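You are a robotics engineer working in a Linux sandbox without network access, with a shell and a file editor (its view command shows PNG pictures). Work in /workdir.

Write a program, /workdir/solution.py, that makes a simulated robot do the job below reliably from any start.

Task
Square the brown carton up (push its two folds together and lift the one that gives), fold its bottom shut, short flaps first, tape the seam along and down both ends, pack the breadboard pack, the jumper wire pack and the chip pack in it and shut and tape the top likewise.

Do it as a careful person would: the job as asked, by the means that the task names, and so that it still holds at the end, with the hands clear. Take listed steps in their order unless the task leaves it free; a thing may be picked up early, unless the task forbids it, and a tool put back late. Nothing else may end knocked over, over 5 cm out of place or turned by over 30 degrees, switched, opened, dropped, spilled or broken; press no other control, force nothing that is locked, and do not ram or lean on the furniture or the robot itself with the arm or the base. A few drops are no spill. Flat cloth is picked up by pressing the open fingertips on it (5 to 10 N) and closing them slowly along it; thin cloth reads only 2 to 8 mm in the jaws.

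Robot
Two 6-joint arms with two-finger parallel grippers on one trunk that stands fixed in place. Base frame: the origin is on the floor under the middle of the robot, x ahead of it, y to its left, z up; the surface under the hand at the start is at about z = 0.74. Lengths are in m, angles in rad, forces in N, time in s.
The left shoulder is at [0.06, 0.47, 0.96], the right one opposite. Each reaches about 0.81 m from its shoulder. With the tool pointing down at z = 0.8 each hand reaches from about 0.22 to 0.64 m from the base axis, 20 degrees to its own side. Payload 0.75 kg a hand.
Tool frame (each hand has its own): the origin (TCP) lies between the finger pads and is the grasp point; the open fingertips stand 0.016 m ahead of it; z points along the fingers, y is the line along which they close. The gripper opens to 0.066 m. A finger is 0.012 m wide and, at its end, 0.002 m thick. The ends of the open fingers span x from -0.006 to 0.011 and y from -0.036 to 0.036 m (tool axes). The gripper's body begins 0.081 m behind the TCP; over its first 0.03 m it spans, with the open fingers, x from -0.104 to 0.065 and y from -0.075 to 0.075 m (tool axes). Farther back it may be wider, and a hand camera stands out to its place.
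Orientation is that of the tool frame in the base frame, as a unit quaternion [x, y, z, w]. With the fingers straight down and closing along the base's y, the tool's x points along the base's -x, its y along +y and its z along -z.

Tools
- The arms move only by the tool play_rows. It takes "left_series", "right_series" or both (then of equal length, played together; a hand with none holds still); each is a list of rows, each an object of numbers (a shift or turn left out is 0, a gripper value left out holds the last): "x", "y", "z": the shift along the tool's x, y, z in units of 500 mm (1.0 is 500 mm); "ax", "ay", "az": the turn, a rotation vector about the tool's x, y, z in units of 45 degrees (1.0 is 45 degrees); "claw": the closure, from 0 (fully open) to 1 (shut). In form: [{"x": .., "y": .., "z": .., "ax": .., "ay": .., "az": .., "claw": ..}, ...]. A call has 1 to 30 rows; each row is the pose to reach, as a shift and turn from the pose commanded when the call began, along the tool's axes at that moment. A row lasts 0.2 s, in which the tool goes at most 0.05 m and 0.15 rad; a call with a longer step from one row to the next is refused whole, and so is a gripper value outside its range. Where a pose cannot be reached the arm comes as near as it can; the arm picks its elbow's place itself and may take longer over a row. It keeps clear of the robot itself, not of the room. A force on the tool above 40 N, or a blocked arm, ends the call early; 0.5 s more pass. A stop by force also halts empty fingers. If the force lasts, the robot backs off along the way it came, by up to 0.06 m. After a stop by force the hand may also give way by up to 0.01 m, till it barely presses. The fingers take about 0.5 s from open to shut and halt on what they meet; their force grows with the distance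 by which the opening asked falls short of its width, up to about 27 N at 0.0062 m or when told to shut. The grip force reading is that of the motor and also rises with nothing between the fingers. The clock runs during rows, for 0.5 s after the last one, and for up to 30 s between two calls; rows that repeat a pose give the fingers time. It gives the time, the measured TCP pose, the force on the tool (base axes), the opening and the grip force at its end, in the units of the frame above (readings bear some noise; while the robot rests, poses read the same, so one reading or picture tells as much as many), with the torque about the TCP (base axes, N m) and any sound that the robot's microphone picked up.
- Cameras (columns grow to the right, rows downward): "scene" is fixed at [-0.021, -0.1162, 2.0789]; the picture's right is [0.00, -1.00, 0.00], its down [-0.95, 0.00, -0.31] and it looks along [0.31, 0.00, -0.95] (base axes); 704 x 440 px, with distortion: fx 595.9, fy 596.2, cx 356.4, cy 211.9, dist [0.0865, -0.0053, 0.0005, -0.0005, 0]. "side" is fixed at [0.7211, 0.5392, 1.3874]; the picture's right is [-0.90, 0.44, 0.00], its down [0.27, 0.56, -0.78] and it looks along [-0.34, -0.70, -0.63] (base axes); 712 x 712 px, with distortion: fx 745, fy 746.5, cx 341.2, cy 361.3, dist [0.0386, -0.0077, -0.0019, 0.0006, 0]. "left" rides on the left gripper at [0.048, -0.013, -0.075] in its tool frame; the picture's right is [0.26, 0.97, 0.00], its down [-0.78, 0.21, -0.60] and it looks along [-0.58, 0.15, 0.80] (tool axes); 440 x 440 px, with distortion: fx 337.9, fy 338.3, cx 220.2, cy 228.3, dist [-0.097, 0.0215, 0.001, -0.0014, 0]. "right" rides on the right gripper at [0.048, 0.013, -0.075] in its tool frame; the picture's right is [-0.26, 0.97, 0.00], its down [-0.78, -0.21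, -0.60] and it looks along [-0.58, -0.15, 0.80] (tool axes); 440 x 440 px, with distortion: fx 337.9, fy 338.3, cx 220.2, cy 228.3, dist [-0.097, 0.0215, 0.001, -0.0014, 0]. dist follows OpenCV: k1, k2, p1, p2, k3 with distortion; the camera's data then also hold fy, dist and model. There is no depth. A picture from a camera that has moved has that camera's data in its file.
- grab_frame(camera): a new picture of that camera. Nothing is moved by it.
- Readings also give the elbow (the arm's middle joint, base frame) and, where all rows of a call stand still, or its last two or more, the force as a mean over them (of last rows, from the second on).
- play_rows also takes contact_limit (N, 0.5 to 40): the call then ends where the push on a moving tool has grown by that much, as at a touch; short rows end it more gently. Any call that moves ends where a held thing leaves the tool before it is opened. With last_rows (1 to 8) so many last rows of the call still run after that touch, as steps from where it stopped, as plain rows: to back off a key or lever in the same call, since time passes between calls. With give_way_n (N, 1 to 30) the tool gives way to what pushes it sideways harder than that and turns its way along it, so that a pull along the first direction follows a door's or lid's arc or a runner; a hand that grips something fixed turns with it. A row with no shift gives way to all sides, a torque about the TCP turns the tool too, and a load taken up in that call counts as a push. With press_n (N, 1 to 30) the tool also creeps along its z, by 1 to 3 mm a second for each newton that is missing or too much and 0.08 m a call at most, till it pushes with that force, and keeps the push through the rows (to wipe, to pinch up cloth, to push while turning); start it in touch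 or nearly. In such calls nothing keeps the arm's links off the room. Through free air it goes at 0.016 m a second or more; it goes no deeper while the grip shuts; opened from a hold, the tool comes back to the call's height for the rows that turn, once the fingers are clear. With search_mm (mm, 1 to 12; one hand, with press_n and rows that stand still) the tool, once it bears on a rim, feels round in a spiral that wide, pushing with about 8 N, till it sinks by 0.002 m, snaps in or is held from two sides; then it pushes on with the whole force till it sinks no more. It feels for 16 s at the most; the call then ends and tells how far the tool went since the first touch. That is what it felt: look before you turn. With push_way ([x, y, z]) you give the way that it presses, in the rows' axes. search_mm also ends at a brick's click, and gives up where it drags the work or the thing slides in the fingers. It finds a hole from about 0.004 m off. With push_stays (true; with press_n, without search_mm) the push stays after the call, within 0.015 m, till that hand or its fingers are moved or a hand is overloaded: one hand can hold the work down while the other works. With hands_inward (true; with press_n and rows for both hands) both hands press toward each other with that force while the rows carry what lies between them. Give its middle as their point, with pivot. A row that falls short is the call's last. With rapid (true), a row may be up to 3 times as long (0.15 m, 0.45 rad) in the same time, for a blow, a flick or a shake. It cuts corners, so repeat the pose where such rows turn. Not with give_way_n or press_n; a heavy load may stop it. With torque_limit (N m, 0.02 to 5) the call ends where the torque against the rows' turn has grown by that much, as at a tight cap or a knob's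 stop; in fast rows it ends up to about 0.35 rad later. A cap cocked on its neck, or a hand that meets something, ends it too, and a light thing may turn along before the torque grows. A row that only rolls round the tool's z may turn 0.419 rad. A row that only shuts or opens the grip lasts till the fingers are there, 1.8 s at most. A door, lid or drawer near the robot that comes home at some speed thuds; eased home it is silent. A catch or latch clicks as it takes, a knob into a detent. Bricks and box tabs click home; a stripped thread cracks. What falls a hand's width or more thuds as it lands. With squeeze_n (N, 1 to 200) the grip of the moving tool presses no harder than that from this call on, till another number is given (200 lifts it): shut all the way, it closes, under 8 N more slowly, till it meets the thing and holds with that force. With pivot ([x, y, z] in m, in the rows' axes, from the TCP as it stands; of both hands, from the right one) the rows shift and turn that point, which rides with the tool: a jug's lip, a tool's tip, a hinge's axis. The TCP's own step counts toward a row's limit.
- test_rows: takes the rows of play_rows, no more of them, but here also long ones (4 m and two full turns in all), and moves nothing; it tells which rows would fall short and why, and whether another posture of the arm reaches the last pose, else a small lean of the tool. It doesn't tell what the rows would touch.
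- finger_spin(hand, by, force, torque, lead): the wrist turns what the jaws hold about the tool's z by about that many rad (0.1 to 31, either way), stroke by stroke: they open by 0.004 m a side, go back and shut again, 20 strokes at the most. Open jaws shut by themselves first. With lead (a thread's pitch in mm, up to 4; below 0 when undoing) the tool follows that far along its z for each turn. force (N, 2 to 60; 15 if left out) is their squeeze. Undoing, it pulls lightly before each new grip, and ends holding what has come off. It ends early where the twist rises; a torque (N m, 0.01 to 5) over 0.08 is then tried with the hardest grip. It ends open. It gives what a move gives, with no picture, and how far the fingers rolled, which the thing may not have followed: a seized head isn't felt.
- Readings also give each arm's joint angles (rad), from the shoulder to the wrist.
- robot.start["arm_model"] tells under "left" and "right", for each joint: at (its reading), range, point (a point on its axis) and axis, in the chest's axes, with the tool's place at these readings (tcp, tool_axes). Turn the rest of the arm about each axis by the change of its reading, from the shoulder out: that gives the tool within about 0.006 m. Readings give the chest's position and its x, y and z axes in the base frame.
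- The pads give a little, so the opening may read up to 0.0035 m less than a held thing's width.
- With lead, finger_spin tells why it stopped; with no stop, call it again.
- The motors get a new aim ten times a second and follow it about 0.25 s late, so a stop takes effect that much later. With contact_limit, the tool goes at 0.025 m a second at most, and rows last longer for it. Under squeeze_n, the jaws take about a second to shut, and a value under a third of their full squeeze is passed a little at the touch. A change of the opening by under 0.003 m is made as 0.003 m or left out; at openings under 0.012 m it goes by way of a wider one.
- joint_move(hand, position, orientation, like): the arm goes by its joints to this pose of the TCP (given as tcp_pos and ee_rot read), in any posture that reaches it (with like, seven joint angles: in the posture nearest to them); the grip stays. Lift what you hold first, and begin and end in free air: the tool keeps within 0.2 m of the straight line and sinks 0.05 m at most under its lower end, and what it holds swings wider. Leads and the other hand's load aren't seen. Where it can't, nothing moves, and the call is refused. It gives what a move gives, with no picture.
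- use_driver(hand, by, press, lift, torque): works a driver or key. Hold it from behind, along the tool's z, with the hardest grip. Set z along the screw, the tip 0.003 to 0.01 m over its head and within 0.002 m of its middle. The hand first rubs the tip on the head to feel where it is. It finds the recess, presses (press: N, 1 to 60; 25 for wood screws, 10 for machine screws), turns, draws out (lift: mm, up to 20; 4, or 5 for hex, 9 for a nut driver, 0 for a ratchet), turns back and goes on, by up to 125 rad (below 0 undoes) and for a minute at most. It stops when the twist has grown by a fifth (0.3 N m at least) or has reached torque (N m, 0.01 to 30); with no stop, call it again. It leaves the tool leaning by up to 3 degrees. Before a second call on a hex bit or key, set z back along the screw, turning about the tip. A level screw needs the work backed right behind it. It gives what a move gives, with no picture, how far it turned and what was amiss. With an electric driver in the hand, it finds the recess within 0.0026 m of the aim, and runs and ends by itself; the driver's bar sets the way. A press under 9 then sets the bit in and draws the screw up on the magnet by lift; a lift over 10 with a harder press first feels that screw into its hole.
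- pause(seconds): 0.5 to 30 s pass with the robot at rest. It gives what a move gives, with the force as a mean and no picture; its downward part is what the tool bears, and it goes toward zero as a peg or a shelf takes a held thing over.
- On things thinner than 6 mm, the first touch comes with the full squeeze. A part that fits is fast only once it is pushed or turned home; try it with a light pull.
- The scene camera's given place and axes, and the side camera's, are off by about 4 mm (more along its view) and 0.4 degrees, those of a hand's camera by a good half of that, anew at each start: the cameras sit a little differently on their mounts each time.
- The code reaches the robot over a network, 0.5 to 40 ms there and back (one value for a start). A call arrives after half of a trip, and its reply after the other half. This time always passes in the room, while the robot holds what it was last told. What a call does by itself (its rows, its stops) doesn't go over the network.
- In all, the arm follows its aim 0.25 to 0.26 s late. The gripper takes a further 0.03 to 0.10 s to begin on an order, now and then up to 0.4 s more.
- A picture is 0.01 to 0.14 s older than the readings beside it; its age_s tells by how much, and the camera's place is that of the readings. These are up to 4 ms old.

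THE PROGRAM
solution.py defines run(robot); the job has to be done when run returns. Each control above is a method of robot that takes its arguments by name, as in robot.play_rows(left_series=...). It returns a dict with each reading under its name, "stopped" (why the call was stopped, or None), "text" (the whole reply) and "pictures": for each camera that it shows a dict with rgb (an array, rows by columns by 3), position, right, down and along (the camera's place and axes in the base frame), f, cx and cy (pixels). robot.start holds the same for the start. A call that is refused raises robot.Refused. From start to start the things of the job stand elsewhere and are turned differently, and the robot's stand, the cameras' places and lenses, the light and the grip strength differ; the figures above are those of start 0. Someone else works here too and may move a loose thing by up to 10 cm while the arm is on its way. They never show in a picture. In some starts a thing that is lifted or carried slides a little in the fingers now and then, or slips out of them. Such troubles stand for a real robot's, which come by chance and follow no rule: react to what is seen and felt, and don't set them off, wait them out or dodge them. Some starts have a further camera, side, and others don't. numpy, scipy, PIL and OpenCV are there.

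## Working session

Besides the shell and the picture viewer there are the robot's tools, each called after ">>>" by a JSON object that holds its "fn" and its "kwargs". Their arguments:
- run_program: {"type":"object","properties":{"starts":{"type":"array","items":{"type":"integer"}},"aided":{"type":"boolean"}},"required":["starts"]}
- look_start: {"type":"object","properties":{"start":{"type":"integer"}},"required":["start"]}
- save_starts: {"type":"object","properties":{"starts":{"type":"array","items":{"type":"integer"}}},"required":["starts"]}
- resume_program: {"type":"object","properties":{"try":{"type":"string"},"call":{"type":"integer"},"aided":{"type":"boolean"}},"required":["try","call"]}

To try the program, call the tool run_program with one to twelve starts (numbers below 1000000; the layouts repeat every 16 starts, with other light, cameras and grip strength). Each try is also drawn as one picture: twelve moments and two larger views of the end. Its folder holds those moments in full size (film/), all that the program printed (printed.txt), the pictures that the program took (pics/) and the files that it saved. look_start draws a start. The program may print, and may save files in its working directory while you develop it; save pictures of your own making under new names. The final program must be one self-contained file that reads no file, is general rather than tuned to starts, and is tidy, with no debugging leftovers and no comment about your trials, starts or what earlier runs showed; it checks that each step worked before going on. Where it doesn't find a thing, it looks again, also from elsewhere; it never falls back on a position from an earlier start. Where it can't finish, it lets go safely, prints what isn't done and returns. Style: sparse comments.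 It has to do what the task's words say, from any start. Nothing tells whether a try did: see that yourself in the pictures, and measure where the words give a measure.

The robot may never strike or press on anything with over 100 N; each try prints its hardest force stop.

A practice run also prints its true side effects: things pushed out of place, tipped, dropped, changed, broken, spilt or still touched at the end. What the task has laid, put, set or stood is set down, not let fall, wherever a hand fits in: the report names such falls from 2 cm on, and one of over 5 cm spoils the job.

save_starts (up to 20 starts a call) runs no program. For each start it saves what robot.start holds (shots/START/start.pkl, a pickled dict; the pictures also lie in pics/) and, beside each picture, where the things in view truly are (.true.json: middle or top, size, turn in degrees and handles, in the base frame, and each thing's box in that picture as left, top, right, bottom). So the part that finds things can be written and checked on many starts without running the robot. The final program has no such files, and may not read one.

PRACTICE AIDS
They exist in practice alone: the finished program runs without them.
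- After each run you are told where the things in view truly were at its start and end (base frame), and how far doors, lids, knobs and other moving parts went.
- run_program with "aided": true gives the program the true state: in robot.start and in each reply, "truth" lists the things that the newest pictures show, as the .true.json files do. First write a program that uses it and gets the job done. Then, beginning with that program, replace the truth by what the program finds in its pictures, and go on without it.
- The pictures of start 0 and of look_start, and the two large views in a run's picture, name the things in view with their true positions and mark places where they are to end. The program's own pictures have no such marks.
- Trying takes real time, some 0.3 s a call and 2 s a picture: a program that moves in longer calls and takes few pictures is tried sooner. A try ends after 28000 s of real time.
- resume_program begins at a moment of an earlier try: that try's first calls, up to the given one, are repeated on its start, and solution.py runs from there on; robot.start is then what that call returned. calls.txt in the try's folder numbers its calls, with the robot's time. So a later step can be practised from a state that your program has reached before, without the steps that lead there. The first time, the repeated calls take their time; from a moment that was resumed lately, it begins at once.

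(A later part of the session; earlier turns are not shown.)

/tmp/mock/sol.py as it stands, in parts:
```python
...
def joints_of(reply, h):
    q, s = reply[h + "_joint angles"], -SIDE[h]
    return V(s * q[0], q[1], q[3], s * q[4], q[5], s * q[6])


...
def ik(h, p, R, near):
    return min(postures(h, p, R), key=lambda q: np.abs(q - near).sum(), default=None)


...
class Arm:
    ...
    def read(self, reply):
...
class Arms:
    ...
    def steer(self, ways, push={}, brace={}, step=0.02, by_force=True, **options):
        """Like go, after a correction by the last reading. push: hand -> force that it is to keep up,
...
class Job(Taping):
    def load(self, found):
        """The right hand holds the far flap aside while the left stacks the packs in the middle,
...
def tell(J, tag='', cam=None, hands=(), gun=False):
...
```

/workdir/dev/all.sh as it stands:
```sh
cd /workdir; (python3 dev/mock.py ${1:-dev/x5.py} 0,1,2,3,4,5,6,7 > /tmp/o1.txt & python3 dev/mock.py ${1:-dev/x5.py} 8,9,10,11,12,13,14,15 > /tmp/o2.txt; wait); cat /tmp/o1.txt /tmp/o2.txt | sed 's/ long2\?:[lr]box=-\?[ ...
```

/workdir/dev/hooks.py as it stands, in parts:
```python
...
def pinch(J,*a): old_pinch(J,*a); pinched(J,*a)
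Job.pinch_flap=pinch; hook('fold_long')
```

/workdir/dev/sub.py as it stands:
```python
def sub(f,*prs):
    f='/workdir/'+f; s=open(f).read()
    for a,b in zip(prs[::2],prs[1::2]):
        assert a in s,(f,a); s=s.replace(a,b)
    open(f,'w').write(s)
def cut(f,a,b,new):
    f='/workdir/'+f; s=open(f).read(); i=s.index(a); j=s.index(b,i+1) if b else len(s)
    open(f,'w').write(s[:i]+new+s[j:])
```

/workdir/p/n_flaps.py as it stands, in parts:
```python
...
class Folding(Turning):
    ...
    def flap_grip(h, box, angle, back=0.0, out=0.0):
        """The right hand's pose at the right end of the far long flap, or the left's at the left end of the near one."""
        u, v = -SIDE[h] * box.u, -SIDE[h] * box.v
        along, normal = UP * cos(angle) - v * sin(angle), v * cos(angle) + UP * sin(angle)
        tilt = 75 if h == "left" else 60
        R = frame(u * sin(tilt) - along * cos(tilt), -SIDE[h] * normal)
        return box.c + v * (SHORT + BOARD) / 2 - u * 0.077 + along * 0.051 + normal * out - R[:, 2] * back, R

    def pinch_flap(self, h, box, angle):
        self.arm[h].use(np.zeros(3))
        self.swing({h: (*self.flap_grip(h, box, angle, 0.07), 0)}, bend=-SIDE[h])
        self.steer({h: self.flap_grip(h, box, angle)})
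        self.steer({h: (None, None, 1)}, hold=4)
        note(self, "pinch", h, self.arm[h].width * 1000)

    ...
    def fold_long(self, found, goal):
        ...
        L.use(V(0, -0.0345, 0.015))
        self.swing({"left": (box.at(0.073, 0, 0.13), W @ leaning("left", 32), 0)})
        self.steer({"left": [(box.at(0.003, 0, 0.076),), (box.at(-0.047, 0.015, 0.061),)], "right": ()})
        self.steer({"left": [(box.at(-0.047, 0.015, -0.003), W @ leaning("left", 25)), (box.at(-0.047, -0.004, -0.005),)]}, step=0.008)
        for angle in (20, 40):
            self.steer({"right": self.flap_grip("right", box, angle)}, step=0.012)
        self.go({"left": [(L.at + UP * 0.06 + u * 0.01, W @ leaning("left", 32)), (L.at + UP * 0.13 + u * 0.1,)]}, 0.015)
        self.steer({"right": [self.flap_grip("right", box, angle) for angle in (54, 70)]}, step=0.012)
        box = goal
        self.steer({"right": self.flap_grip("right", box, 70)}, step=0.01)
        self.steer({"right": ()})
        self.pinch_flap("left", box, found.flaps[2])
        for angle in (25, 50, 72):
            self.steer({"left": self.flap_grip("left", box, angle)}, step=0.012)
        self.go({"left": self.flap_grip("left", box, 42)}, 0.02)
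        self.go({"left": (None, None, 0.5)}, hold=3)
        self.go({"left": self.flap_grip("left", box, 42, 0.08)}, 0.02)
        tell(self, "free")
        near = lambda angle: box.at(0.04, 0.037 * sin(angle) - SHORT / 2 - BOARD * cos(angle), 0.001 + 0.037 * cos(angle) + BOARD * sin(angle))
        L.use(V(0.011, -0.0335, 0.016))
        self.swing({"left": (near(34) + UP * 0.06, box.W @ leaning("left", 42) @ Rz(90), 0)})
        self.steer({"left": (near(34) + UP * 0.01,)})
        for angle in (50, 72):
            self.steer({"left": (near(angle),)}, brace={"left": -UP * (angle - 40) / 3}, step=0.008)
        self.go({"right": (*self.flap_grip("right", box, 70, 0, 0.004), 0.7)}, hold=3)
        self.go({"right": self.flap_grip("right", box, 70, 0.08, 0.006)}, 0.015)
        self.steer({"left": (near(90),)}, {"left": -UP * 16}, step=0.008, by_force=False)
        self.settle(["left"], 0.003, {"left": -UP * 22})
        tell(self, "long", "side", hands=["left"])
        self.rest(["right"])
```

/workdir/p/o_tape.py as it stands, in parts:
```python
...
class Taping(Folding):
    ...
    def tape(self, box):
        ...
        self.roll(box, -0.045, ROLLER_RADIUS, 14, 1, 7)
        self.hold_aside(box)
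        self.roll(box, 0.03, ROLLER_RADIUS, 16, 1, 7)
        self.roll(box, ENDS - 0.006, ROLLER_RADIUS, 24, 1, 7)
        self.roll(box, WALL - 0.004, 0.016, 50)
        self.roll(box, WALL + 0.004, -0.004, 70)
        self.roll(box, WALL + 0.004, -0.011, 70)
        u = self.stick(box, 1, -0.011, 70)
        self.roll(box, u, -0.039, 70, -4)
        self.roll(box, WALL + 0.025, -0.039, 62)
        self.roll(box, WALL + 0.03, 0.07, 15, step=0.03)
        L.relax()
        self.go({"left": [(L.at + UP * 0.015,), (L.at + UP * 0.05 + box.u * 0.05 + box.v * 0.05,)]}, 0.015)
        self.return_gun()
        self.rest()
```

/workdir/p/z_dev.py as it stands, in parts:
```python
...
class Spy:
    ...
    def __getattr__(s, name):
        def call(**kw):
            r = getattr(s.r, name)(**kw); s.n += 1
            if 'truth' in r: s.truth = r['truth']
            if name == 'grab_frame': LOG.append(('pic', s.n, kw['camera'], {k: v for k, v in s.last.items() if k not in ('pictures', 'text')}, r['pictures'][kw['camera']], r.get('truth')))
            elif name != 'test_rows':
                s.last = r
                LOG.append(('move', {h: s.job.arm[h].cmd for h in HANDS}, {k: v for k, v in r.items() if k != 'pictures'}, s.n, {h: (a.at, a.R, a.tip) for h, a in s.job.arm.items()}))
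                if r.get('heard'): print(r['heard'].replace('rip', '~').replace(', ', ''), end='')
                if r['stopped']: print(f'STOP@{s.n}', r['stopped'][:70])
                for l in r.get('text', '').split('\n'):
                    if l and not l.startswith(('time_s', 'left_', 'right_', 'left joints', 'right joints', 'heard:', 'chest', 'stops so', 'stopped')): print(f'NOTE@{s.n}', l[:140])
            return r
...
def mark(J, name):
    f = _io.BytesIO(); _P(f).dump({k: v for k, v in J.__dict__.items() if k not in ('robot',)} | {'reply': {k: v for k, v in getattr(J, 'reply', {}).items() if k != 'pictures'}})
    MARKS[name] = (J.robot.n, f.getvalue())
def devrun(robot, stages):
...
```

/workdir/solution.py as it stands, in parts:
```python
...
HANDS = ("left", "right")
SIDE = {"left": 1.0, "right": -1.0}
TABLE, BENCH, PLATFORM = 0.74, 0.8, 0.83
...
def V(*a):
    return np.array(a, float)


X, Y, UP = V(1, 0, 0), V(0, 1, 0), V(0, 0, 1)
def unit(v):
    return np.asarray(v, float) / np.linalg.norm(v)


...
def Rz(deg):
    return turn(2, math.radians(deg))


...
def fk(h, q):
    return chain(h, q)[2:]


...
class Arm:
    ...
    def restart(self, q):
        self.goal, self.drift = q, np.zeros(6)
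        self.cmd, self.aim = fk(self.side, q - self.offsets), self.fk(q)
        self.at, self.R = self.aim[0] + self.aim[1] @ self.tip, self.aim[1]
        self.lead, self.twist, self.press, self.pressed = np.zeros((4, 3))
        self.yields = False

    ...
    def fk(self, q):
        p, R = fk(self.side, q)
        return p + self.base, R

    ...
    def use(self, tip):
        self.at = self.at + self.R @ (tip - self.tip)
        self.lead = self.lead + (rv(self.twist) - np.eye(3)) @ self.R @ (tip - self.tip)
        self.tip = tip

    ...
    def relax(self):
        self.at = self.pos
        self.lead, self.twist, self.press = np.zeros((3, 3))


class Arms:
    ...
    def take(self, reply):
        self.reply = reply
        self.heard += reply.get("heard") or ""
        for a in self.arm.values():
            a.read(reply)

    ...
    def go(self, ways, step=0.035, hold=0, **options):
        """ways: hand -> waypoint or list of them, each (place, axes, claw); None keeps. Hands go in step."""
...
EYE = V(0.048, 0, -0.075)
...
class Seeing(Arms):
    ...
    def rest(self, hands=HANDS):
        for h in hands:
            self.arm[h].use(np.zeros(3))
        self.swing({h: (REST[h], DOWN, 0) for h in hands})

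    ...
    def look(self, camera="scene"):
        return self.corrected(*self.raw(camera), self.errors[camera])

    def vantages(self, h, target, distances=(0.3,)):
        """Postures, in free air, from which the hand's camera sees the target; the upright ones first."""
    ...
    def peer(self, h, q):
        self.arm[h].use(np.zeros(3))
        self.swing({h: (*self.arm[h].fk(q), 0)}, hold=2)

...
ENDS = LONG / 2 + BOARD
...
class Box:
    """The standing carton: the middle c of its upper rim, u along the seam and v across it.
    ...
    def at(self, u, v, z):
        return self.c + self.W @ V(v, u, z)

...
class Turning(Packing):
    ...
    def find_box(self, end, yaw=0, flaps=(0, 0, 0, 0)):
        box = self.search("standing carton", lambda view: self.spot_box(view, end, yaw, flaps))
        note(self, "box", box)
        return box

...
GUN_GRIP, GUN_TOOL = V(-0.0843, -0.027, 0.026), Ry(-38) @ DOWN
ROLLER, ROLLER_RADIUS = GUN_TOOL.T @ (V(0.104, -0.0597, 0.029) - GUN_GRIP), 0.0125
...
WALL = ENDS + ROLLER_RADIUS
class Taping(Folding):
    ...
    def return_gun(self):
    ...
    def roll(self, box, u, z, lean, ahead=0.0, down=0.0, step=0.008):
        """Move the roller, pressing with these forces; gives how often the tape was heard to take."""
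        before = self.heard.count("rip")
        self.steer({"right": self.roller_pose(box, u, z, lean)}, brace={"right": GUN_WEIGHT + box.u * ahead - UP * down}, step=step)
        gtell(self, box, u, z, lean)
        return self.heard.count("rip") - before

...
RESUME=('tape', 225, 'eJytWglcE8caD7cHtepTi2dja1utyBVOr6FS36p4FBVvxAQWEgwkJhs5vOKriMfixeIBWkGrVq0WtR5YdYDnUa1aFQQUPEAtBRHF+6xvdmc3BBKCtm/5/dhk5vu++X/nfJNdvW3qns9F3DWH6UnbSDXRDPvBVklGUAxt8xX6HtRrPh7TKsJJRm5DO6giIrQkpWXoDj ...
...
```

```bash
cd /workdir && cat > /tmp/e.py <<'E'
exec(open('dev/sub.py').read())
sub('p/n_flaps.py','''        box = goal
        self.steer({"right": self.flap_grip("right", box, 70)}, step=0.01)
        self.steer({"right": ()})
        self.pinch_flap("left"''','''        self.pinch_flap("left"''',
'''        tell(self, "free")
''','''        tell(self, "free")
        box = goal
        self.steer({"right": self.flap_grip("right", box, 70)}, step=0.01)
        self.steer({"right": ()})
''')
E
python3 /tmp/e.py; sh dev/all.sh
```

```text
0 t=645  long2:lplatform=5@378 tape2:rplatform=3@426
1 t=655  park:ljump=-51@38 long2:lplatform=5@378 tape2:rplatform=3@426
2 t=641  long2:lplatform=5@368 tape2:rplatform=3@416
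3 t=642  long2:lplatform=5@368 tape2:rplatform=3@416
4 t=629  park:ljump=-47@50 tape:rlean=-5@211 return_gun:hands=13@218 long2:lplatform=5@368 tape2:rplatform=3@416
5 t=636  return_gun:hands=7@218 long2:lplatform=5@368 tape2:rplatform=3@416
6 t=650  park:lplatform=-6@41 long2:lplatform=5@378 tape2:rplatform=3@426
7 t=638  park:ljump=-47@50 long2:lplatform=5@368 tape2:rplatform=3@416
8 t=636  long2:lplatform=5@378 tape2:rplatform=3@426
9 t=635  long2:lplatform=5@368 tape2:rplatform=3@416
10 t=636  park:lplatform=7@18 long2:lplatform=5@368 tape2:rplatform=3@416
11 t=627  park:lplatform=6@30 square:rgun=-0@64 flip:rgun=-1@276 long2:lplatform=5@368 tape2:rplatform=3@416
12 t=638  tape:hands=9@214 tape:rlean=-4@221 return_gun:hands=14@228 long2:lplatform=5@378 tape2:rplatform=3@426
13 t=661  park:ljump=-47@38 return_gun:hands=9@228 long2:lplatform=5@378 tape2:rplatform=3@426
14 t=628  long2:lplatform=5@368 tape2:rplatform=3@416
15 t=670  park:lplatform=8@19 tape:rlean=-4@223 return_gun:hands=15@230 long2:lplatform=5@380 tape2:rplatform=3@428
```

```bash
cd /workdir && sed -i "s/Job.pinch_flap=pinch; hook('fold_long')/Job.pinch_flap=pinch; hook('fold_long',lambda J,f,b:setbox(Box(b.end,*b.c[:2],b.yaw,90,90,90,90,90)))/" dev/hooks.py && python3 dev/mock.py dev/x5.py 4,7,12 | cut -c1-400; sed -i "s/^UNTIL=.*/UNTIL='load'/" dev/x5.py; ./mk dev/x5.py 53 long
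```

```text
4 t=629 calls 389 pics 45 park:ljump=-47@50 long:lbox=1@158 long:rbox=-1@159 tape:hands=10@209 long2:rbox=-1@361 long2:lbox=1@357 long2:lplatform=5@368 tape2:hands=11@411 tape2:rplatform=3@416
7 t=637 calls 389 pics 45 park:ljump=-47@50 long:lbox=1@158 long:rbox=-1@159 tape:hands=10@209 long2:rbox=-1@361 long2:lbox=1@357 long2:lplatform=5@368 tape2:hands=11@411 tape2:rplatform=3@416
12 t=637 calls 398 pics 46 park:lbrea=-1@41 long:lbox=1@168 long:rbox=-1@169 tape:hands=10@219 long2:rbox=-1@371 long2:lbox=1@367 long2:lplatform=5@378 tape2:hands=14@421 tape2:rplatform=3@426
resume 053_start7 194
```

>>> {"fn": "resume_program", "kwargs": {"try": "053_start7", "call": 194, "aided": true}}

```text
start 7: the program ran to its end; ended at 395 s after 82 calls; force stops 0; side effects: kit carton back bottom is still touched; kit gun is still touched; picture: runs/056_start7/film.png
truly, at the start (base frame, m): brown carton middle [0.362, -0.149, 0.742], turned -113.0 degrees; breadboard pack middle [0.525, -0.008, 0.75], turned -11.0 degrees; brown carton inside top [0.321, -0.132, 0.813], turned -113.0 degrees; jumper wire pack middle [0.411, 0.019, 0.753], turned -162.0 degrees; chip pack middle [0.388, 0.096, 0.752], turned 8.0 degrees; brown carton back top flap middle [0.386, -0.312, 0.751], turned to 0.0 degrees (shut 90.0, open 0.0); brown carton back wall middle [0.306, -0.278, 0.751], turned to 178.0 degrees (shut 90.0, open 0.0); brown carton front top flap middle [0.441, -0.184, 0.742], turned to 0.0 degrees (shut 90.0, open 0.0); brown carton left top flap middle [0.45, -0.154, 0.748], turned to 0.0 degrees (shut 90.0, open 0.0); brown carton back bottom flap middle [0.227, -0.244, 0.751], turned to 0.0 degrees (shut 90.0, open 0.0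); brown carton left wall middle [0.374, -0.122, 0.748], turned to 2.0 degrees (shut 90.0, open 0.0); brown carton front bottom flap middle [0.283, -0.115, 0.742], turned to 0.0 degrees (shut 90.0, open 0.0); brown carton left bottom flap middle [0.298, -0.089, 0.748], turned to 0.0 degrees (shut 90.0, open 0.0); red tape gun middle [0.499, -0.485, 0.769], turned 15.0 degrees
truly, at the end (base frame, m): brown carton middle [0.285, -0.154, 0.861], turned -54.0 degrees; breadboard pack middle [0.372, 0.562, 0.81], turned 1.0 degrees; brown carton inside top [0.343, -0.112, 0.906], turned -54.0 degrees; jumper wire pack middle [0.369, 0.476, 0.813], turned -180.0 degrees; chip pack middle [0.369, 0.391, 0.812], turned 0.0 degrees; brown carton left bottom flap middle [0.305, -0.061, 0.908], turned to 90.0 degrees (shut 90.0, open 0.0); brown carton back bottom flap middle [0.376, -0.095, 0.912], turned to 90.3 degrees (shut 90.0, open 0.0); red tape gun middle [0.204, 0.064, 0.907], turned -59.0 degrees; brown carton back wall middle [0.405, -0.074, 0.861], turned to 92.5 degrees (shut 90.0, open 0.0); brown carton left wall middle [0.285, -0.031, 0.861], turned to 87.5 degrees (shut 90.0, open 0.0); brown carton front bottom flap middle [0.314, -0.133, 0.912], turned to 90.3 degrees (shut 90.0, open 0.0); brown carton right bottom flap middle [0.385, -0.167, 0.908], turned to 90.0 degrees (shut 90.0, open 0.0); brown carton back top flap middle [0.403, -0.075, 0.775], turned to 2.3 degrees (shut 90.0, open 0.0); brown carton left top flap middle [0.285, -0.031, 0.779], turned to 0.0 degrees (shut 90.0, open 0.0); brown carton right wall middle [0.405, -0.196, 0.861], turned to 87.5 degrees (shut 90.0, open 0.0); brown carton front top flap middle [0.284, -0.154, 0.775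], turned to -0.8 degrees (shut 90.0, open 0.0)
truly, parts that move: brown carton back top flap turns from 90 (shut) to 0 (open) degrees: 0 at the start, -1.7 to 5.4 on the way, 2.3 at the end; brown carton back wall turns from 90 (shut) to 0 (open) degrees: 178 at the start, 45 to 178 on the way, 92.5 at the end; brown carton front top flap turns from 90 (shut) to 0 (open) degrees: 0 at the start, -3.7 to 7.3 on the way, -0.8 at the end; brown carton left top flap turns from 90 (shut) to 0 (open) degrees: 0 at the start, 0 to 0 on the way, 0 at the end; brown carton back bottom flap turns from 90 (shut) to 0 (open) degrees: 0 at the start, -0.5 to 90.4 on the way, 90.3 at the end; brown carton left wall turns from 90 (shut) to 0 (open) degrees: 2 at the start, 2 to 135 on the way, 87.5 at the end; brown carton front bottom flap turns from 90 (shut) to 0 (open) degrees: 0 at the start, -1.5 to 90.4 on the way, 90.3 at the end; brown carton left bottom flap turns from 90 (shut) to 0 (open) degrees: 0 at the start, 0 to 130.4 on the way, 90 at the end
place [ 0.34  -0.12   0.912] 37
spot 261
<box@195> 339,-80,912 y1 s91 3,73,-0,75 | true 339,-79,912,1 <@195> lbf=66 lw=88 rbf=68 | 267,-78,861 y-89 t90 
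<pinch@198> right 2.7
<pinch@210> left 2.7
<free@216> bbf=71 fbf=34 lbf=88 lw=88 rbf=89 | 297,-140,861 y-55 t90 
<long@230> bbf=90 btf=5 fbf=90 ftf=-4 lbf=90 lw=88 rbf=90 | 289,-155,861 y-54 t90 | L 289,-107,911 e -1,1,-6 P 2,-2,-24 
<agree@232> 155
<box@232> 343,-115,912 y37 s90 0,0,0,0 | true 349,-115,912,36 <@232> bbf=90 btf=5 fbf=90 ftf=-4 lbf=90 lw=88 rbf=90 | 289,-155,861 y-54 t90 
<agree@235> 341
<gun@239> 531,-467,15 533,-467,14 159 533,-466,15
<-146,-40,20@251> ro 4,-153,-36 sl 1,0,0 e 1,-4,6 P -1,-1,3 | 4,-4,-1 36
<-124,-37,14@252> ro 6,-124,-38 sl 1,0,-0 e 2,1,1 P -0,-0,5 | 4,-4,-1 36
<-116,-37,13@253> ro 2,-121,-38 sl -1,0,1 e 2,-0,1 P -1,4,6 | 4,-4,-1 36
<-113,-37,13@254> ro 5,-119,-38 sl 1,0,1 e 2,1,1 P -2,4,5 | 4,-4,-1 36
<-110,-37,13@255> ro 4,-120,-38 sl 2,0,2 e 1,0,1 P -3,3,4 | 4,-4,-1 36
<-107,-37,13@256> ro 3,-119,-38 sl 0,1,3 e -2,-1,1 P 3,6,4 | 4,-4,-1 36
<-104,-37,13@257> ro 4,-120,-38 sl 1,1,3 e -0,-3,0 P 3,5,4 | 4,-4,-1 36
<-101,-37,13@258> ro 4,-120,-38 sl 2,1,4 e -0,-3,0 P 3,6,4 | 4,-4,-1 36
~<-101,-10,14@259> ro 4,-119,-16 sl 2,1,6 e -2,3,-4 P -1,4,7 | 4,-4,-1 36
<-118,22,18@260> ro 13,-124,22 sl 2,3,1 e 1,-1,3 P -2,1,7 | 4,-4,-1 36
<-96,22,18@261> ro 9,-101,21 sl 1,3,1 e -1,0,2 P 2,0,4 | 4,-4,-1 36
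~<-96,12,16@262> ro 9,-97,12 sl 2,1,1 e 4,4,3 P -2,-1,-10 | 4,-4,-1 36
~<-45,12,14@263> ro 4,-58,12 sl -0,0,1 e 3,-7,2 P 1,2,-8 | 4,-4,-1 36
~~<30,12,16@268> ro -0,21,12 sl 1,-1,1 e 1,-3,2 P 2,2,-7 | 3,1,-1 36
~~<98,12,24@269> ro -1,87,11 sl -1,0,2 e -2,-2,0 P 1,2,-5 | 3,1,-1 36
~<112,16,50@270> ro -1,108,11 sl 1,0,1 e -4,1,-4 P 3,4,4 | 3,1,-1 36
<120,-4,70@271> ro 1,118,-4 sl -0,0,0 e -1,2,1 P 3,5,4 | 3,1,-1 36
<120,-11,70@272> ro 1,117,-11 sl 0,0,1 e -2,2,-0 P -2,-6,4 | 3,1,-1 36
~<116,-11,70@273> ro -2,115,-33 sl 2,-1,-5 e 1,-4,-6 P -5,-10,5 | 2,-1,-1 36
<116,-39,70@274> ro 1,116,-57 sl 3,-1,-7 e 2,-9,5 P -0,-4,4 | 2,-1,-1 36
<141,-39,62@275> ro -4,158,-58 sl 4,-2,-7 e -1,5,1 P -2,-4,5 | 2,-1,-1 36
snapSTOP@276 stopped in row 4 (right hand): the arm was blocked; the commanded pose
EXC Trouble('a move was stopped: stopped in row 4 (right hand): the arm was blocked; the commanded pose is now the measured one') [('s_tape', 1458), ('tape', 1323), ('roll', 1275), ('steer', 318), ('go', 309), ('play', 282)] call 276
```

View /workdir/runs/056_start7/film.png

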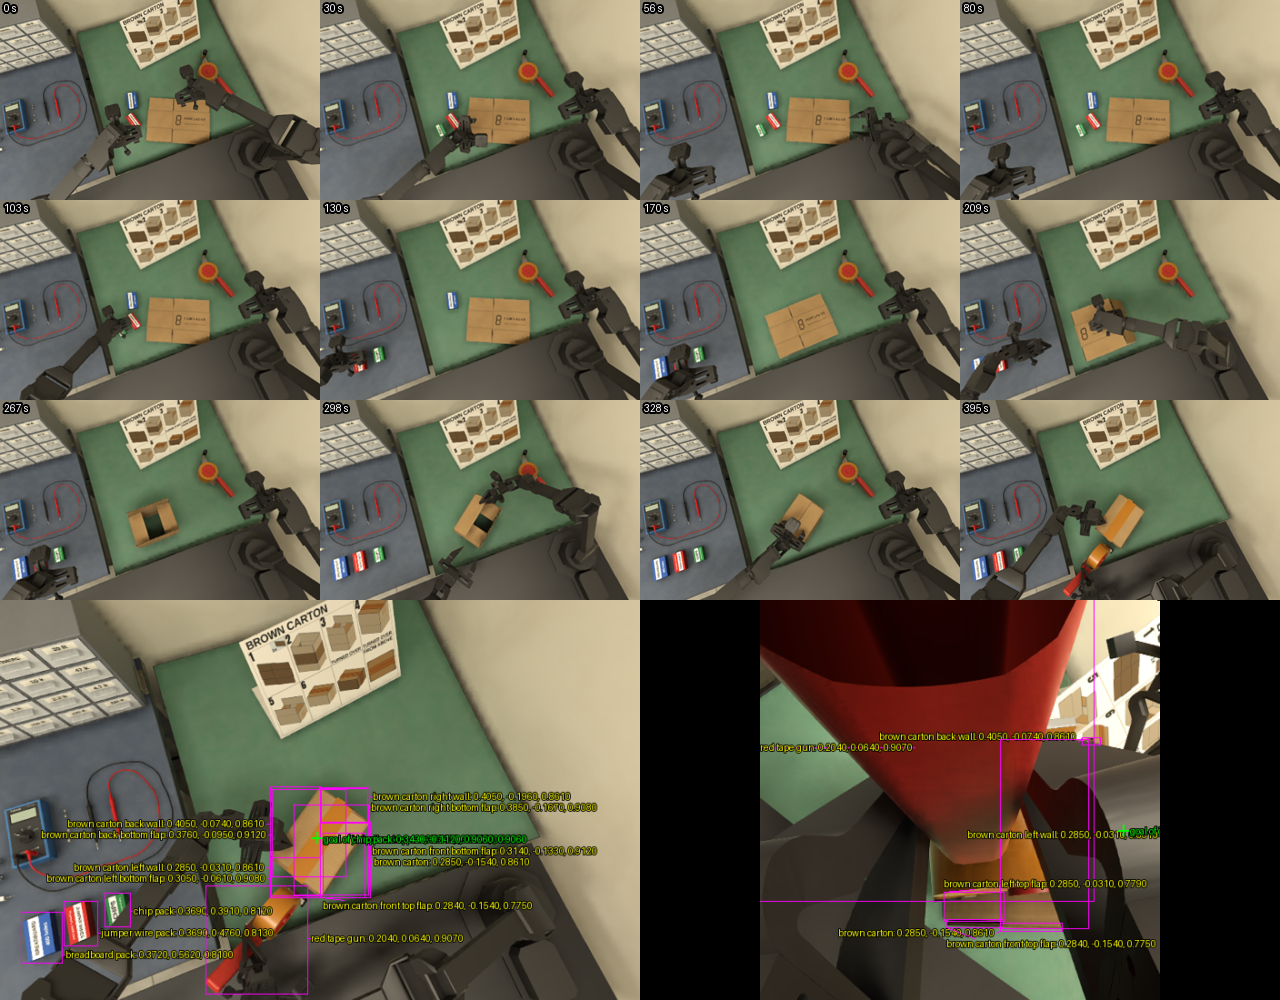

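```bash
cd /workdir && cat dev/lg.py; cat dev/env.py; cat > /tmp/q.py <<'E'
exec(open('/workdir/dev/env.py').read())
import pickle
L=pickle.load(open('/workdir/runs/056_start7/log.pkl','rb'))
for e in L:
    if e[0]=='move' and e[3]>=268:
        r=e[2]; cmd=e[1]['right']; q=joints_of(r,'right'); qc=ik('right',*cmd,q)
        print(e[3],'q',np.round(q,2),'cmd-q',np.round(qc-q,3),'el',r['right_elbow'],'F',r['right_contact_force'],'T',r['right_torque'])
print(r['text'][:400])
E
python3 /tmp/q.py
```

```text
import sys; sys.path.insert(0,'/workdir/dev')
from util import *
R=os.environ.get('RUN') or sorted(glob.glob('/workdir/runs/*'))[-1]
f=lambda v:','.join(f'{x:.0f}' for x in v)
for e in pickle.load(open(R+'/log.pkl','rb')):
    if e[0]!='move' or not int(sys.argv[2])<=e[3]<=int(sys.argv[3]): continue
    _,cmd,r,n,aim=e; s=f"{n}"
    for h in HANDS:
        if h[0] in sys.argv[1]:
            p=V(*r[h+'_tcp_pos']); Q=Rot.from_quat(r[h+'_ee_rot']).as_matrix(); at,Ra,tip=aim[h]
            s+=f" |{h[0]} {f((p+Q@tip)*1000)} e {f((p+Q@tip-at)*1000)} r {f(np.degrees(rlog(Q@Ra.T)))} P {f(-V(*r[h+'_contact_force']))} w{r[h+'_width']*1000:.0f}"
    if 'c' in sys.argv[1]:
        for t in sorted(r.get('truth',[]),key=lambda t:t['name']):
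            k=''.join(w[0] for w in t['name'].split()[2:])
            if t['name']=='brown carton': s+=f" |{f(V(*t['centre'])*1000)} y{t['yaw']:.0f} t{t['tilt']}"
            elif 'now' in t and (k=='lw' or (k[-1]=='f' and abs(t['now'])>1.9)): s+=f" {k}={t['now']:.0f}"
    print(s,(r['stopped'] or '')[:40])
from scipy.optimize import least_squares
import glob,os
exec(''.join(open(f).read() for f in sorted(glob.glob('/workdir/p/*.py'))))
268 q [ 1.22 -0.03  1.68 -0.79  0.94 -2.39] cmd-q [ 0.015  0.005 -0.     0.009  0.009  0.042] el [0.078, -0.4209, 1.261] F [-0.3, -2.7, 7.2] T [-0.18, -0.3, 0.07]
269 q [ 1.44  0.22  1.41 -0.91  1.19 -2.32] cmd-q [ 0.011  0.005 -0.01   0.01   0.006  0.046] el [0.0751, -0.349, 1.241] F [0.0, -2.0, 5.3] T [-0.4, -0.36, 0.08]
270 q [ 1.63  0.64  0.97 -1.13  1.54 -2.55] cmd-q [ 0.001 -0.003 -0.034 -0.022  0.013 -0.041] el [0.0471, -0.2429, 1.1652] F [0.4, -4.9, -4.3] T [0.29, 0.26, 0.08]
271 q [ 1.7   1.05  0.55 -1.33  1.7  -2.83] cmd-q [-0.002 -0.001 -0.038 -0.028  0.014 -0.046] el [0.024, -0.1821, 1.0559] F [0.6, -5.3, -3.6] T [0.3, 0.27, 0.09]
272 q [ 1.7   1.06  0.57 -1.33  1.7  -2.79] cmd-q [-0.006 -0.037  0.006 -0.026  0.    -0.027] el [0.0229, -0.182, 1.055] F [-1.7, 5.7, -3.9] T [0.34, 0.28, -0.1]
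273 q [ 1.69  1.03  0.66 -1.33  1.68 -2.75] cmd-q [-0.03  -0.052  0.002 -0.025  0.006 -0.06 ] el [0.027, -0.1839, 1.062] F [-2.0, 11.0, -4.9] T [0.62, 0.38, -0.06]
274 q [ 1.68  1.03  0.72 -1.33  1.66 -2.7 ] cmd-q [-0.012 -0.018 -0.013 -0.014  0.007 -0.049] el [0.0291, -0.1839, 1.063] F [-2.2, 3.7, -3.6] T [0.5, 0.26, -0.12]
275 q [ 1.7   1.03  0.58 -1.25  1.66 -2.68] cmd-q [ 0.001 -0.038 -0.01  -0.017  0.    -0.019] el [0.023, -0.1849, 1.0629] F [-0.4, 4.5, -4.8] T [0.2, 0.14, -0.03]
276 q [ 1.67  1.01  0.8  -1.16  1.57 -2.52] cmd-q [-0.221 -0.845  0.412  0.353 -0.342  0.179] el [0.031, -0.186, 1.0691] F [0.5, -3.3, -4.9] T [0.29, 0.21, 0.01]
time_s: 394.8
left_tcp_pos: [0.3541, -0.0455, 0.9318]
left_ee_rot: [0.77, 0.504, -0.328, 0.214]
left_contact_force: [-1.8, 1.5, 2.9]
left_torque: [-0.01, -0.05, 0.03]
left_width: 0.0
left_grip_force: 17.4
left_joint angles: [0.829, 0.672, 0.0, 1.194, 0.85, 1.068, -1.504]
left_elbow: [0.2179, 0.2982, 1.1579]
right_tcp_pos: [0.1859, 0.103, 0.9203]
right_ee_rot: [0.685, 0.473, 0.454, 0.317]
right_con
```

```bash
cd /workdir && ls runs/056_start7/film runs/056_start7/pics | head -40; cat dev/last.py; tail -8 runs/056_start7/calls.txt | cut -c1-300
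```

```text
runs/056_start7/film:
00_0s.png
01_30s.png
02_56s.png
03_80s.png
04_103s.png
05_130s.png
06_170s.png
07_209s.png
08_267s.png
09_298s.png
10_328s.png
11_395s.png

runs/056_start7/pics:
227_scene.json
227_scene.png
265_scene.json
265_scene.png
267_scene.json
267_scene.png
268_scene.json
268_scene.png
270_right.json
270_right.png
273_scene.json
273_scene.png
274_right.json
274_right.png
# last.py size cols spec...: spec = cam:index[:x0,y0,w]; from the newest run (or RUN)
import cv2,numpy as np,glob,sys,os
R=sorted(glob.glob('/workdir/runs/%s*'%(os.environ.get('RUN','').zfill(3) if os.environ.get('RUN') else '')))[-1]+'/pics/'
S,C=int(sys.argv[1]),int(sys.argv[2]); ims=[]
for sp in sys.argv[3:]:
    p=sp.split(':'); fs=sorted(glob.glob(R+'*_'+p[0]+'.png'),key=lambda f:int(os.path.basename(f).split('_')[0]))
    fs=eval('fs[%s]'%p[1].replace('..',':')); fs=[fs] if isinstance(fs,str) else fs
    for f in fs:
        a=cv2.imread(f)
        if len(p)>2: x,y,w=map(int,p[2].split(',')); a=a[y:y+w,x:x+w]
        a=cv2.resize(a,(S,S),interpolation=cv2.INTER_CUBIC); cv2.putText(a,os.path.basename(f)[:-4],(3,14),0,0.5,(0,255,255),1); ims.append(a)
while len(ims)%C: ims.append(ims[0]*0)
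cv2.imwrite('/workdir/v/m.png',np.vstack([np.hstack(ims[i:i+C]) for i in range(0,len(ims),C)]))
269 383.9 s play_rows
270 387.0 s play_rows
271 389.7 s play_rows
272 390.4 s play_rows
273 391.1 s play_rows
274 392.2 s play_rows
275 393.6 s play_rows
276 394.8 s play_rows
```

```bash
cd /workdir && cat > /tmp/e.py <<'E'
exec(open('dev/sub.py').read())
sub('p/z_dev.py',"""                if r.get('heard'): print""","""                s.job.take(r); s.job.heard = s.job.heard[:len(s.job.heard) - len(r.get('heard') or '')]; mark(s.job, str(s.n))
                if r.get('heard'): print""")
E
python3 /tmp/e.py
cat > /tmp/q.py <<'E'
exec(open('/workdir/dev/env.py').read())
import pickle
L=pickle.load(open('/workdir/runs/056_start7/log.pkl','rb'))
for e in L:
    if e[0]=='move' and e[3]==275:
        print('CMD=',{h:(c[0].tolist(),c[1].tolist()) for h,c in e[1].items()})
E
python3 /tmp/q.py > dev/x6.py
cat >> dev/x6.py <<'E'
def s_x(J):
    for h,a in J.arm.items():
        a.read(J.robot.start); c=V(*CMD[h][0]),np.array(CMD[h][1]); a.restart(ik(h,*c,a.q-a.offsets)+a.offsets)
    R=J.right; L=J.left; R.use(ROLLER); box=Box('bottom',.343,-.115,37)
    for z,lean in ((-0.035,58),(-0.025,52),(-0.01,46),(0.01,40),(0.04,30),(0.07,15)):
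        J.roll(box,WALL+0.03,z,lean,step=0.012); print(np.round(R.q,2),np.round(R.goal-R.q,3))
    L.relax()
    J.go({"left": [(L.at + UP * 0.015,), (L.at + UP * 0.05 + box.u * 0.05 + box.v * 0.05,)]}, 0.015)
    J.return_gun(); J.rest(); s_ends(J)
def s_ends(J):
    b=J.find_box(J.box.end,35,(90,)*4)
    for h in HANDS:
        t=b.at(SIDE[h]*ENDS,0,-0.025); a=J.arm[h]
        f=lambda q:unit(a.fk(q)[0]+a.fk(q)[1]@EYE-t)@b.u*SIDE[h]
        J.peer(h,max(J.vantages(h,t,(0.2,0.25)),key=f)); J.look(h)
    J.rest()
def run(robot): devrun(robot,[('x',s_x)])
E
./mk dev/x6.py 56 tape x; sed -i "s/^RESUME=('x', 231/RESUME=('x', 275/" solution.py; grep -c "^RESUME=('x', 275" solution.py; python3 - <<'E'
import re
s=open('/workdir/solution.py').read()
s=s.replace("def s_x(J):\n","def s_x(J):\n    J.gun_place = V(.531,-.467, TABLE) + Rz(15) @ GUN_GRIP, Rz(15) @ GUN_TOOL\n")
open('/workdir/solution.py','w').write(s)
E
```

```text
resume 056_start7 231
1
```

>>> {"fn": "resume_program", "kwargs": {"try": "056_start7", "call": 275, "aided": true}}

```text
start 7: the program ran to its end; ended at 437 s after 22 calls; force stops 0; side effects: none; picture: runs/057_start7/film.png
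truly, at the start (base frame, m): brown carton middle [0.362, -0.149, 0.742], turned -113.0 degrees; breadboard pack middle [0.525, -0.008, 0.75], turned -11.0 degrees; brown carton inside top [0.321, -0.132, 0.813], turned -113.0 degrees; jumper wire pack middle [0.411, 0.019, 0.753], turned -162.0 degrees; chip pack middle [0.388, 0.096, 0.752], turned 8.0 degrees; brown carton back top flap middle [0.386, -0.312, 0.751], turned to 0.0 degrees (shut 90.0, open 0.0); brown carton back wall middle [0.306, -0.278, 0.751], turned to 178.0 degrees (shut 90.0, open 0.0); brown carton front top flap middle [0.441, -0.184, 0.742], turned to 0.0 degrees (shut 90.0, open 0.0); brown carton left top flap middle [0.45, -0.154, 0.748], turned to 0.0 degrees (shut 90.0, open 0.0); brown carton back bottom flap middle [0.227, -0.244, 0.751], turned to 0.0 degrees (shut 90.0, open 0.0); brown carton left wall middle [0.374, -0.122, 0.748], turned to 2.0 degrees (shut 90.0, open 0.0); brown carton front bottom flap middle [0.283, -0.115, 0.742], turned to 0.0 degrees (shut 90.0, open 0.0); brown carton left bottom flap middle [0.298, -0.089, 0.748], turned to 0.0 degrees (shut 90.0, open 0.0); red tape gun middle [0.499, -0.485, 0.769], turned 15.0 degrees
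truly, at the end (base frame, m): brown carton middle [0.285, -0.153, 0.861], turned -54.0 degrees; breadboard pack middle [0.372, 0.562, 0.81], turned 1.0 degrees; brown carton inside top [0.343, -0.111, 0.906], turned -54.0 degrees; jumper wire pack middle [0.369, 0.476, 0.813], turned -180.0 degrees; chip pack middle [0.369, 0.391, 0.812], turned 0.0 degrees; brown carton right bottom flap middle [0.385, -0.166, 0.908], turned to 90.0 degrees (shut 90.0, open 0.0); brown carton front bottom flap middle [0.314, -0.132, 0.912], turned to 90.3 degrees (shut 90.0, open 0.0); brown carton right wall middle [0.405, -0.195, 0.861], turned to 87.5 degrees (shut 90.0, open 0.0); brown carton left wall middle [0.285, -0.03, 0.861], turned to 87.5 degrees (shut 90.0, open 0.0); brown carton left bottom flap middle [0.305, -0.06, 0.908], turned to 90.0 degrees (shut 90.0, open 0.0); brown carton back bottom flap middle [0.376, -0.094, 0.912], turned to 90.3 degrees (shut 90.0, open 0.0); red tape gun middle [0.506, -0.484, 0.769], turned 14.0 degrees; brown carton left top flap middle [0.285, -0.03, 0.779], turned to 0.0 degrees (shut 90.0, open 0.0); brown carton right top flap middle [0.405, -0.195, 0.779], turned to 0.0 degrees (shut 90.0, open 0.0); brown carton front top flap middle [0.285, -0.153, 0.775], turned to -0.9 degrees (shut 90.0, open 0.0); red meter lead middle [0.57, 0.358, 0.806]
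truly, parts that move: brown carton back top flap turns from 90 (shut) to 0 (open) degrees: 0 at the start, -1.7 to 5.4 on the way, 1.9 at the end; brown carton back wall turns from 90 (shut) to 0 (open) degrees: 178 at the start, 90.2 to 178 on the way, 92.5 at the end; brown carton front top flap turns from 90 (shut) to 0 (open) degrees: 0 at the start, -3.7 to 3.5 on the way, -0.9 at the end; brown carton left top flap turns from 90 (shut) to 0 (open) degrees: 0 at the start, 0 to 0 on the way, 0 at the end; brown carton back bottom flap turns from 90 (shut) to 0 (open) degrees: 0 at the start, -0.5 to 90.4 on the way, 90.3 at the end; brown carton left wall turns from 90 (shut) to 0 (open) degrees: 2 at the start, 2 to 89.8 on the way, 87.5 at the end; brown carton front bottom flap turns from 90 (shut) to 0 (open) degrees: 0 at the start, -1.5 to 90.4 on the way, 90.3 at the end; brown carton left bottom flap turns from 90 (shut) to 0 (open) degrees: 0 at the start, 0 to 96.8 on the way, 90 at the end
<146,-35,58@276> ro -3,156,-54 sl 3,-2,-8 e 0,-6,3 P -4,-8,4 | 2,-1,-1 36
[ 1.7   0.95  0.69 -1.25  1.61 -2.63] [ 0.003 -0.023  0.007  0.001 -0.003  0.037]
<146,-25,52@277> ro -3,159,-44 sl 3,-2,-7 e 1,-2,-0 P -3,-6,5 | 2,-1,-1 36
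[ 1.68  0.82  0.81 -1.19  1.55 -2.54] [ 0.003 -0.018 -0.004  0.     0.003  0.027]
<146,-10,46@278> ro -2,163,-29 sl 3,-2,-7 e 0,-0,-2 P -5,-5,4 | 2,-1,-1 36
[ 1.65  0.7   0.9  -1.13  1.51 -2.48] [ 0.004 -0.01  -0.014 -0.     0.007  0.015]
<146,10,40@279> ro -2,165,-4 sl 3,-2,-7 e -1,1,0 P -3,-6,4 | 2,-1,-1 36
[ 1.63  0.6   0.95 -1.07  1.47 -2.47] [ 0.001 -0.014 -0.001 -0.001  0.     0.02 ]
<146,40,30@280> ro -1,169,30 sl 2,-1,-7 e 1,3,-0 P -4,-5,2 | 2,-1,-1 36
[ 1.57  0.43  1.03 -0.97  1.39 -2.43] [ 0.001 -0.013  0.004 -0.002  0.002  0.009]
snap<146,70,15@281> ro 4,169,67 sl 3,-0,-7 e 0,2,1 P -4,-4,2 | 2,-1,-1 36
[ 1.46  0.22  1.17 -0.81  1.25 -2.37] [-0.    -0.011  0.003  0.002 -0.001 -0.008]
spot 208
<box@292> 342,-114,912 y36 s92 90,90,90,90 | true 345,-113,912,36 <@292> bbf=90 fbf=90 lbf=90 lw=88 rbf=90 | 285,-153,861 y-54 t90
```

```bash
cd /workdir && python3 dev/last.py 440 3 left:-1 right:-1 scene:-1:200,140,200
```

```text
(no output)
```

View /workdir/v/m.png

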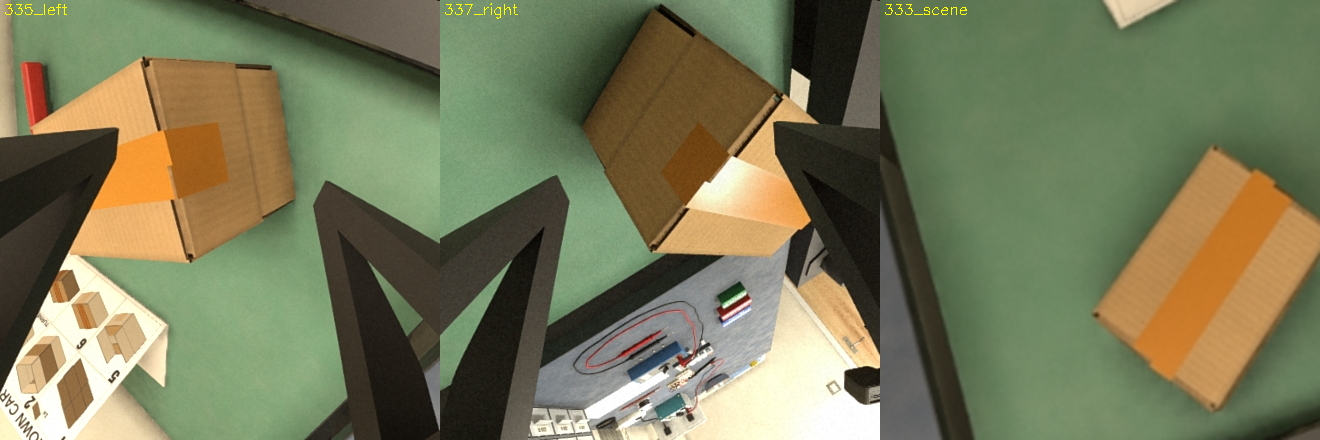

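```bash
cd /workdir
cat > /tmp/e.py <<'E'
exec(open('dev/sub.py').read())
sub('p/o_tape.py','''        self.roll(box, u, -0.039, 70, -4)
        self.roll(box, WALL + 0.025, -0.039, 62)
        self.roll(box, WALL + 0.03, 0.07, 15, step=0.03)
''','''        self.roll(box, u, -0.035, 70, -4)
        for z, lean in ((-0.035, 62), (-0.02, 50), (0.02, 36), (0.07, 15)):
            self.roll(box, WALL + 0.028, z, lean, step=0.012)
''')
E
python3 /tmp/e.py;  sed -i "s/^UNTIL=.*/UNTIL='short2'/" dev/x5.py; ./mk dev/x5.py 57 end slide
```

```text
resume 057_start7 297
```

>>> {"fn": "resume_program", "kwargs": {"try": "057_start7", "call": 297, "aided": true}}

```text
start 7: the program ran to its end; ended at 618 s after 127 calls; force stops 0; side effects: breadboard pack was let fall 3 cm into its place; picture: runs/058_start7/film.png
truly, at the start (base frame, m): brown carton middle [0.362, -0.149, 0.742], turned -113.0 degrees; breadboard pack middle [0.525, -0.008, 0.75], turned -11.0 degrees; brown carton inside top [0.321, -0.132, 0.813], turned -113.0 degrees; jumper wire pack middle [0.411, 0.019, 0.753], turned -162.0 degrees; chip pack middle [0.388, 0.096, 0.752], turned 8.0 degrees; brown carton back top flap middle [0.386, -0.312, 0.751], turned to 0.0 degrees (shut 90.0, open 0.0); brown carton back wall middle [0.306, -0.278, 0.751], turned to 178.0 degrees (shut 90.0, open 0.0); brown carton front top flap middle [0.441, -0.184, 0.742], turned to 0.0 degrees (shut 90.0, open 0.0); brown carton left top flap middle [0.45, -0.154, 0.748], turned to 0.0 degrees (shut 90.0, open 0.0); brown carton back bottom flap middle [0.227, -0.244, 0.751], turned to 0.0 degrees (shut 90.0, open 0.0); brown carton left wall middle [0.374, -0.122, 0.748], turned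 to 2.0 degrees (shut 90.0, open 0.0); brown carton front bottom flap middle [0.283, -0.115, 0.742], turned to 0.0 degrees (shut 90.0, open 0.0); brown carton left bottom flap middle [0.298, -0.089, 0.748], turned to 0.0 degrees (shut 90.0, open 0.0); red tape gun middle [0.499, -0.485, 0.769], turned 15.0 degrees
truly, at the end (base frame, m): brown carton middle [0.395, 0.089, 0.792], turned -66.0 degrees; breadboard pack middle [0.35, 0.028, 0.757], turned 0.0 degrees; brown carton inside top [0.33, 0.06, 0.748], turned -66.0 degrees; jumper wire pack middle [0.33, 0.047, 0.778], turned 180.0 degrees; chip pack middle [0.327, 0.048, 0.803], turned 0.0 degrees; brown carton left top flap middle [0.304, 0.121, 0.854], turned to 66.0 degrees (shut 90.0, open 0.0); brown carton left wall middle [0.289, 0.15, 0.792], turned to 87.6 degrees (shut 90.0, open 0.0); brown carton front top flap middle [0.396, 0.089, 0.879], turned to -0.9 degrees (shut 90.0, open 0.0); brown carton back top flap middle [0.266, 0.025, 0.879], turned to -1.0 degrees (shut 90.0, open 0.0); brown carton left bottom flap middle [0.305, 0.118, 0.745], turned to 89.7 degrees (shut 90.0, open 0.0); brown carton back wall middle [0.267, 0.025, 0.792], turned to 92.4 degrees (shut 90.0, open 0.0); brown carton right top flap middle [0.36, -0.009, 0.859], turned to 56.6 degrees (shut 90.0, open 0.0); brown carton front bottom flap middle [0.363, 0.074, 0.742], turned to 90.0 degrees (shut 90.0, open 0.0); brown carton back bottom flap middle [0.299, 0.04, 0.742], turned to 90.0 degrees (shut 90.0, open 0.0); red tape gun middle [0.506, -0.484, 0.769], turned 14.0 degrees; red meter lead middle [0.57, 0.358, 0.806]
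truly, parts that move: brown carton back top flap turns from 90 (shut) to 0 (open) degrees: 0 at the start, -1.1 to 2.4 on the way, -1 at the end; brown carton back wall turns from 90 (shut) to 0 (open) degrees: 178 at the start, 92.4 to 178 on the way, 92.4 at the end; brown carton front top flap turns from 90 (shut) to 0 (open) degrees: 0 at the start, -1.2 to 0.8 on the way, -0.9 at the end; brown carton left top flap turns from 90 (shut) to 0 (open) degrees: 0 at the start, 0 to 130.6 on the way, 66 at the end; brown carton back bottom flap turns from 90 (shut) to 0 (open) degrees: 0 at the start, 0 to 90.3 on the way, 90 at the end; brown carton left wall turns from 90 (shut) to 0 (open) degrees: 2 at the start, 2 to 87.6 on the way, 87.6 at the end; brown carton front bottom flap turns from 90 (shut) to 0 (open) degrees: 0 at the start, 0 to 90.3 on the way, 90 at the end; brown carton left bottom flap turns from 90 (shut) to 0 (open) degrees: 0 at the start, 0 to 90 on the way, 89.7 at the end
spot 209
<box@298> 342,-113,912 y36 s92 90,90,90,89 | true 345,-113,912,36 <@298> bbf=90 fbf=90 lbf=90 lw=88 rbf=90 | 285,-153,861 y-54 t90 
spot 156
<box@314> 356,-79,912 y3 s93 90,90,90,90 | true 358,-79,912,2 <@314> bbf=90 fbf=90 lbf=90 lw=88 rbf=90 | 286,-78,861 y-88 t90 
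NOTE@340 the left wrist leant on something, up to 4 N
NOTE@341 the left wrist leant on something, up to 9 N
spot 175
<box@343> 360,-83,842 y-3 s88 2,2,0,1 | true 360,-80,842,-3 <@343> lbf=90 lw=88 | 432,-81,792 y-93 t90 
<pinch@346> right 0
<open@352> bbf=90 fbf=90 lbf=90 lw=88 rbf=90 | 410,89,792 y-67 t90 | R 446,-47,868 e 0,-0,-1 P 3,1,-2 
<pick@361> brea 373,563,810 1 (0.0, -11, 0.016, 0.013) w55 ('16,-1,8', 0)
<brea@369> bbf=90 fbf=90 lbf=90 lw=88 rbf=90 | 409,78,792 y-65 t90 | L 368,18,806 e 0,-3,9 P 2,-4,-1 
<pick@378> jump 370,476,813 0 (0.0, -11, 0.016, 0.013) w42 ('16,-0,13', 0)
<jump@386> bbf=90 fbf=90 lbf=90 lw=88 rbf=90 | 409,77,793 y-65 t90 | L 357,28,801 e 1,-1,1 P 2,-4,-3 
<pick@395> chip 370,390,812 0 (0.0, -11, 0.016, 0.013) w40 ('18,1,12', 0)
<chip@404> bbf=90 fbf=90 lbf=90 lw=88 rbf=90 | 409,78,793 y-65 t90 | L 355,30,815 e -0,1,-1 P 2,-3,-1 
spot 165
<box@412> 333,66,842 y26 s87 1,1,0,2 | true 335,66,842,26 <@412> bbf=90 fbf=90 lbf=90 lw=88 | 398,100,792 y-64 t90
```

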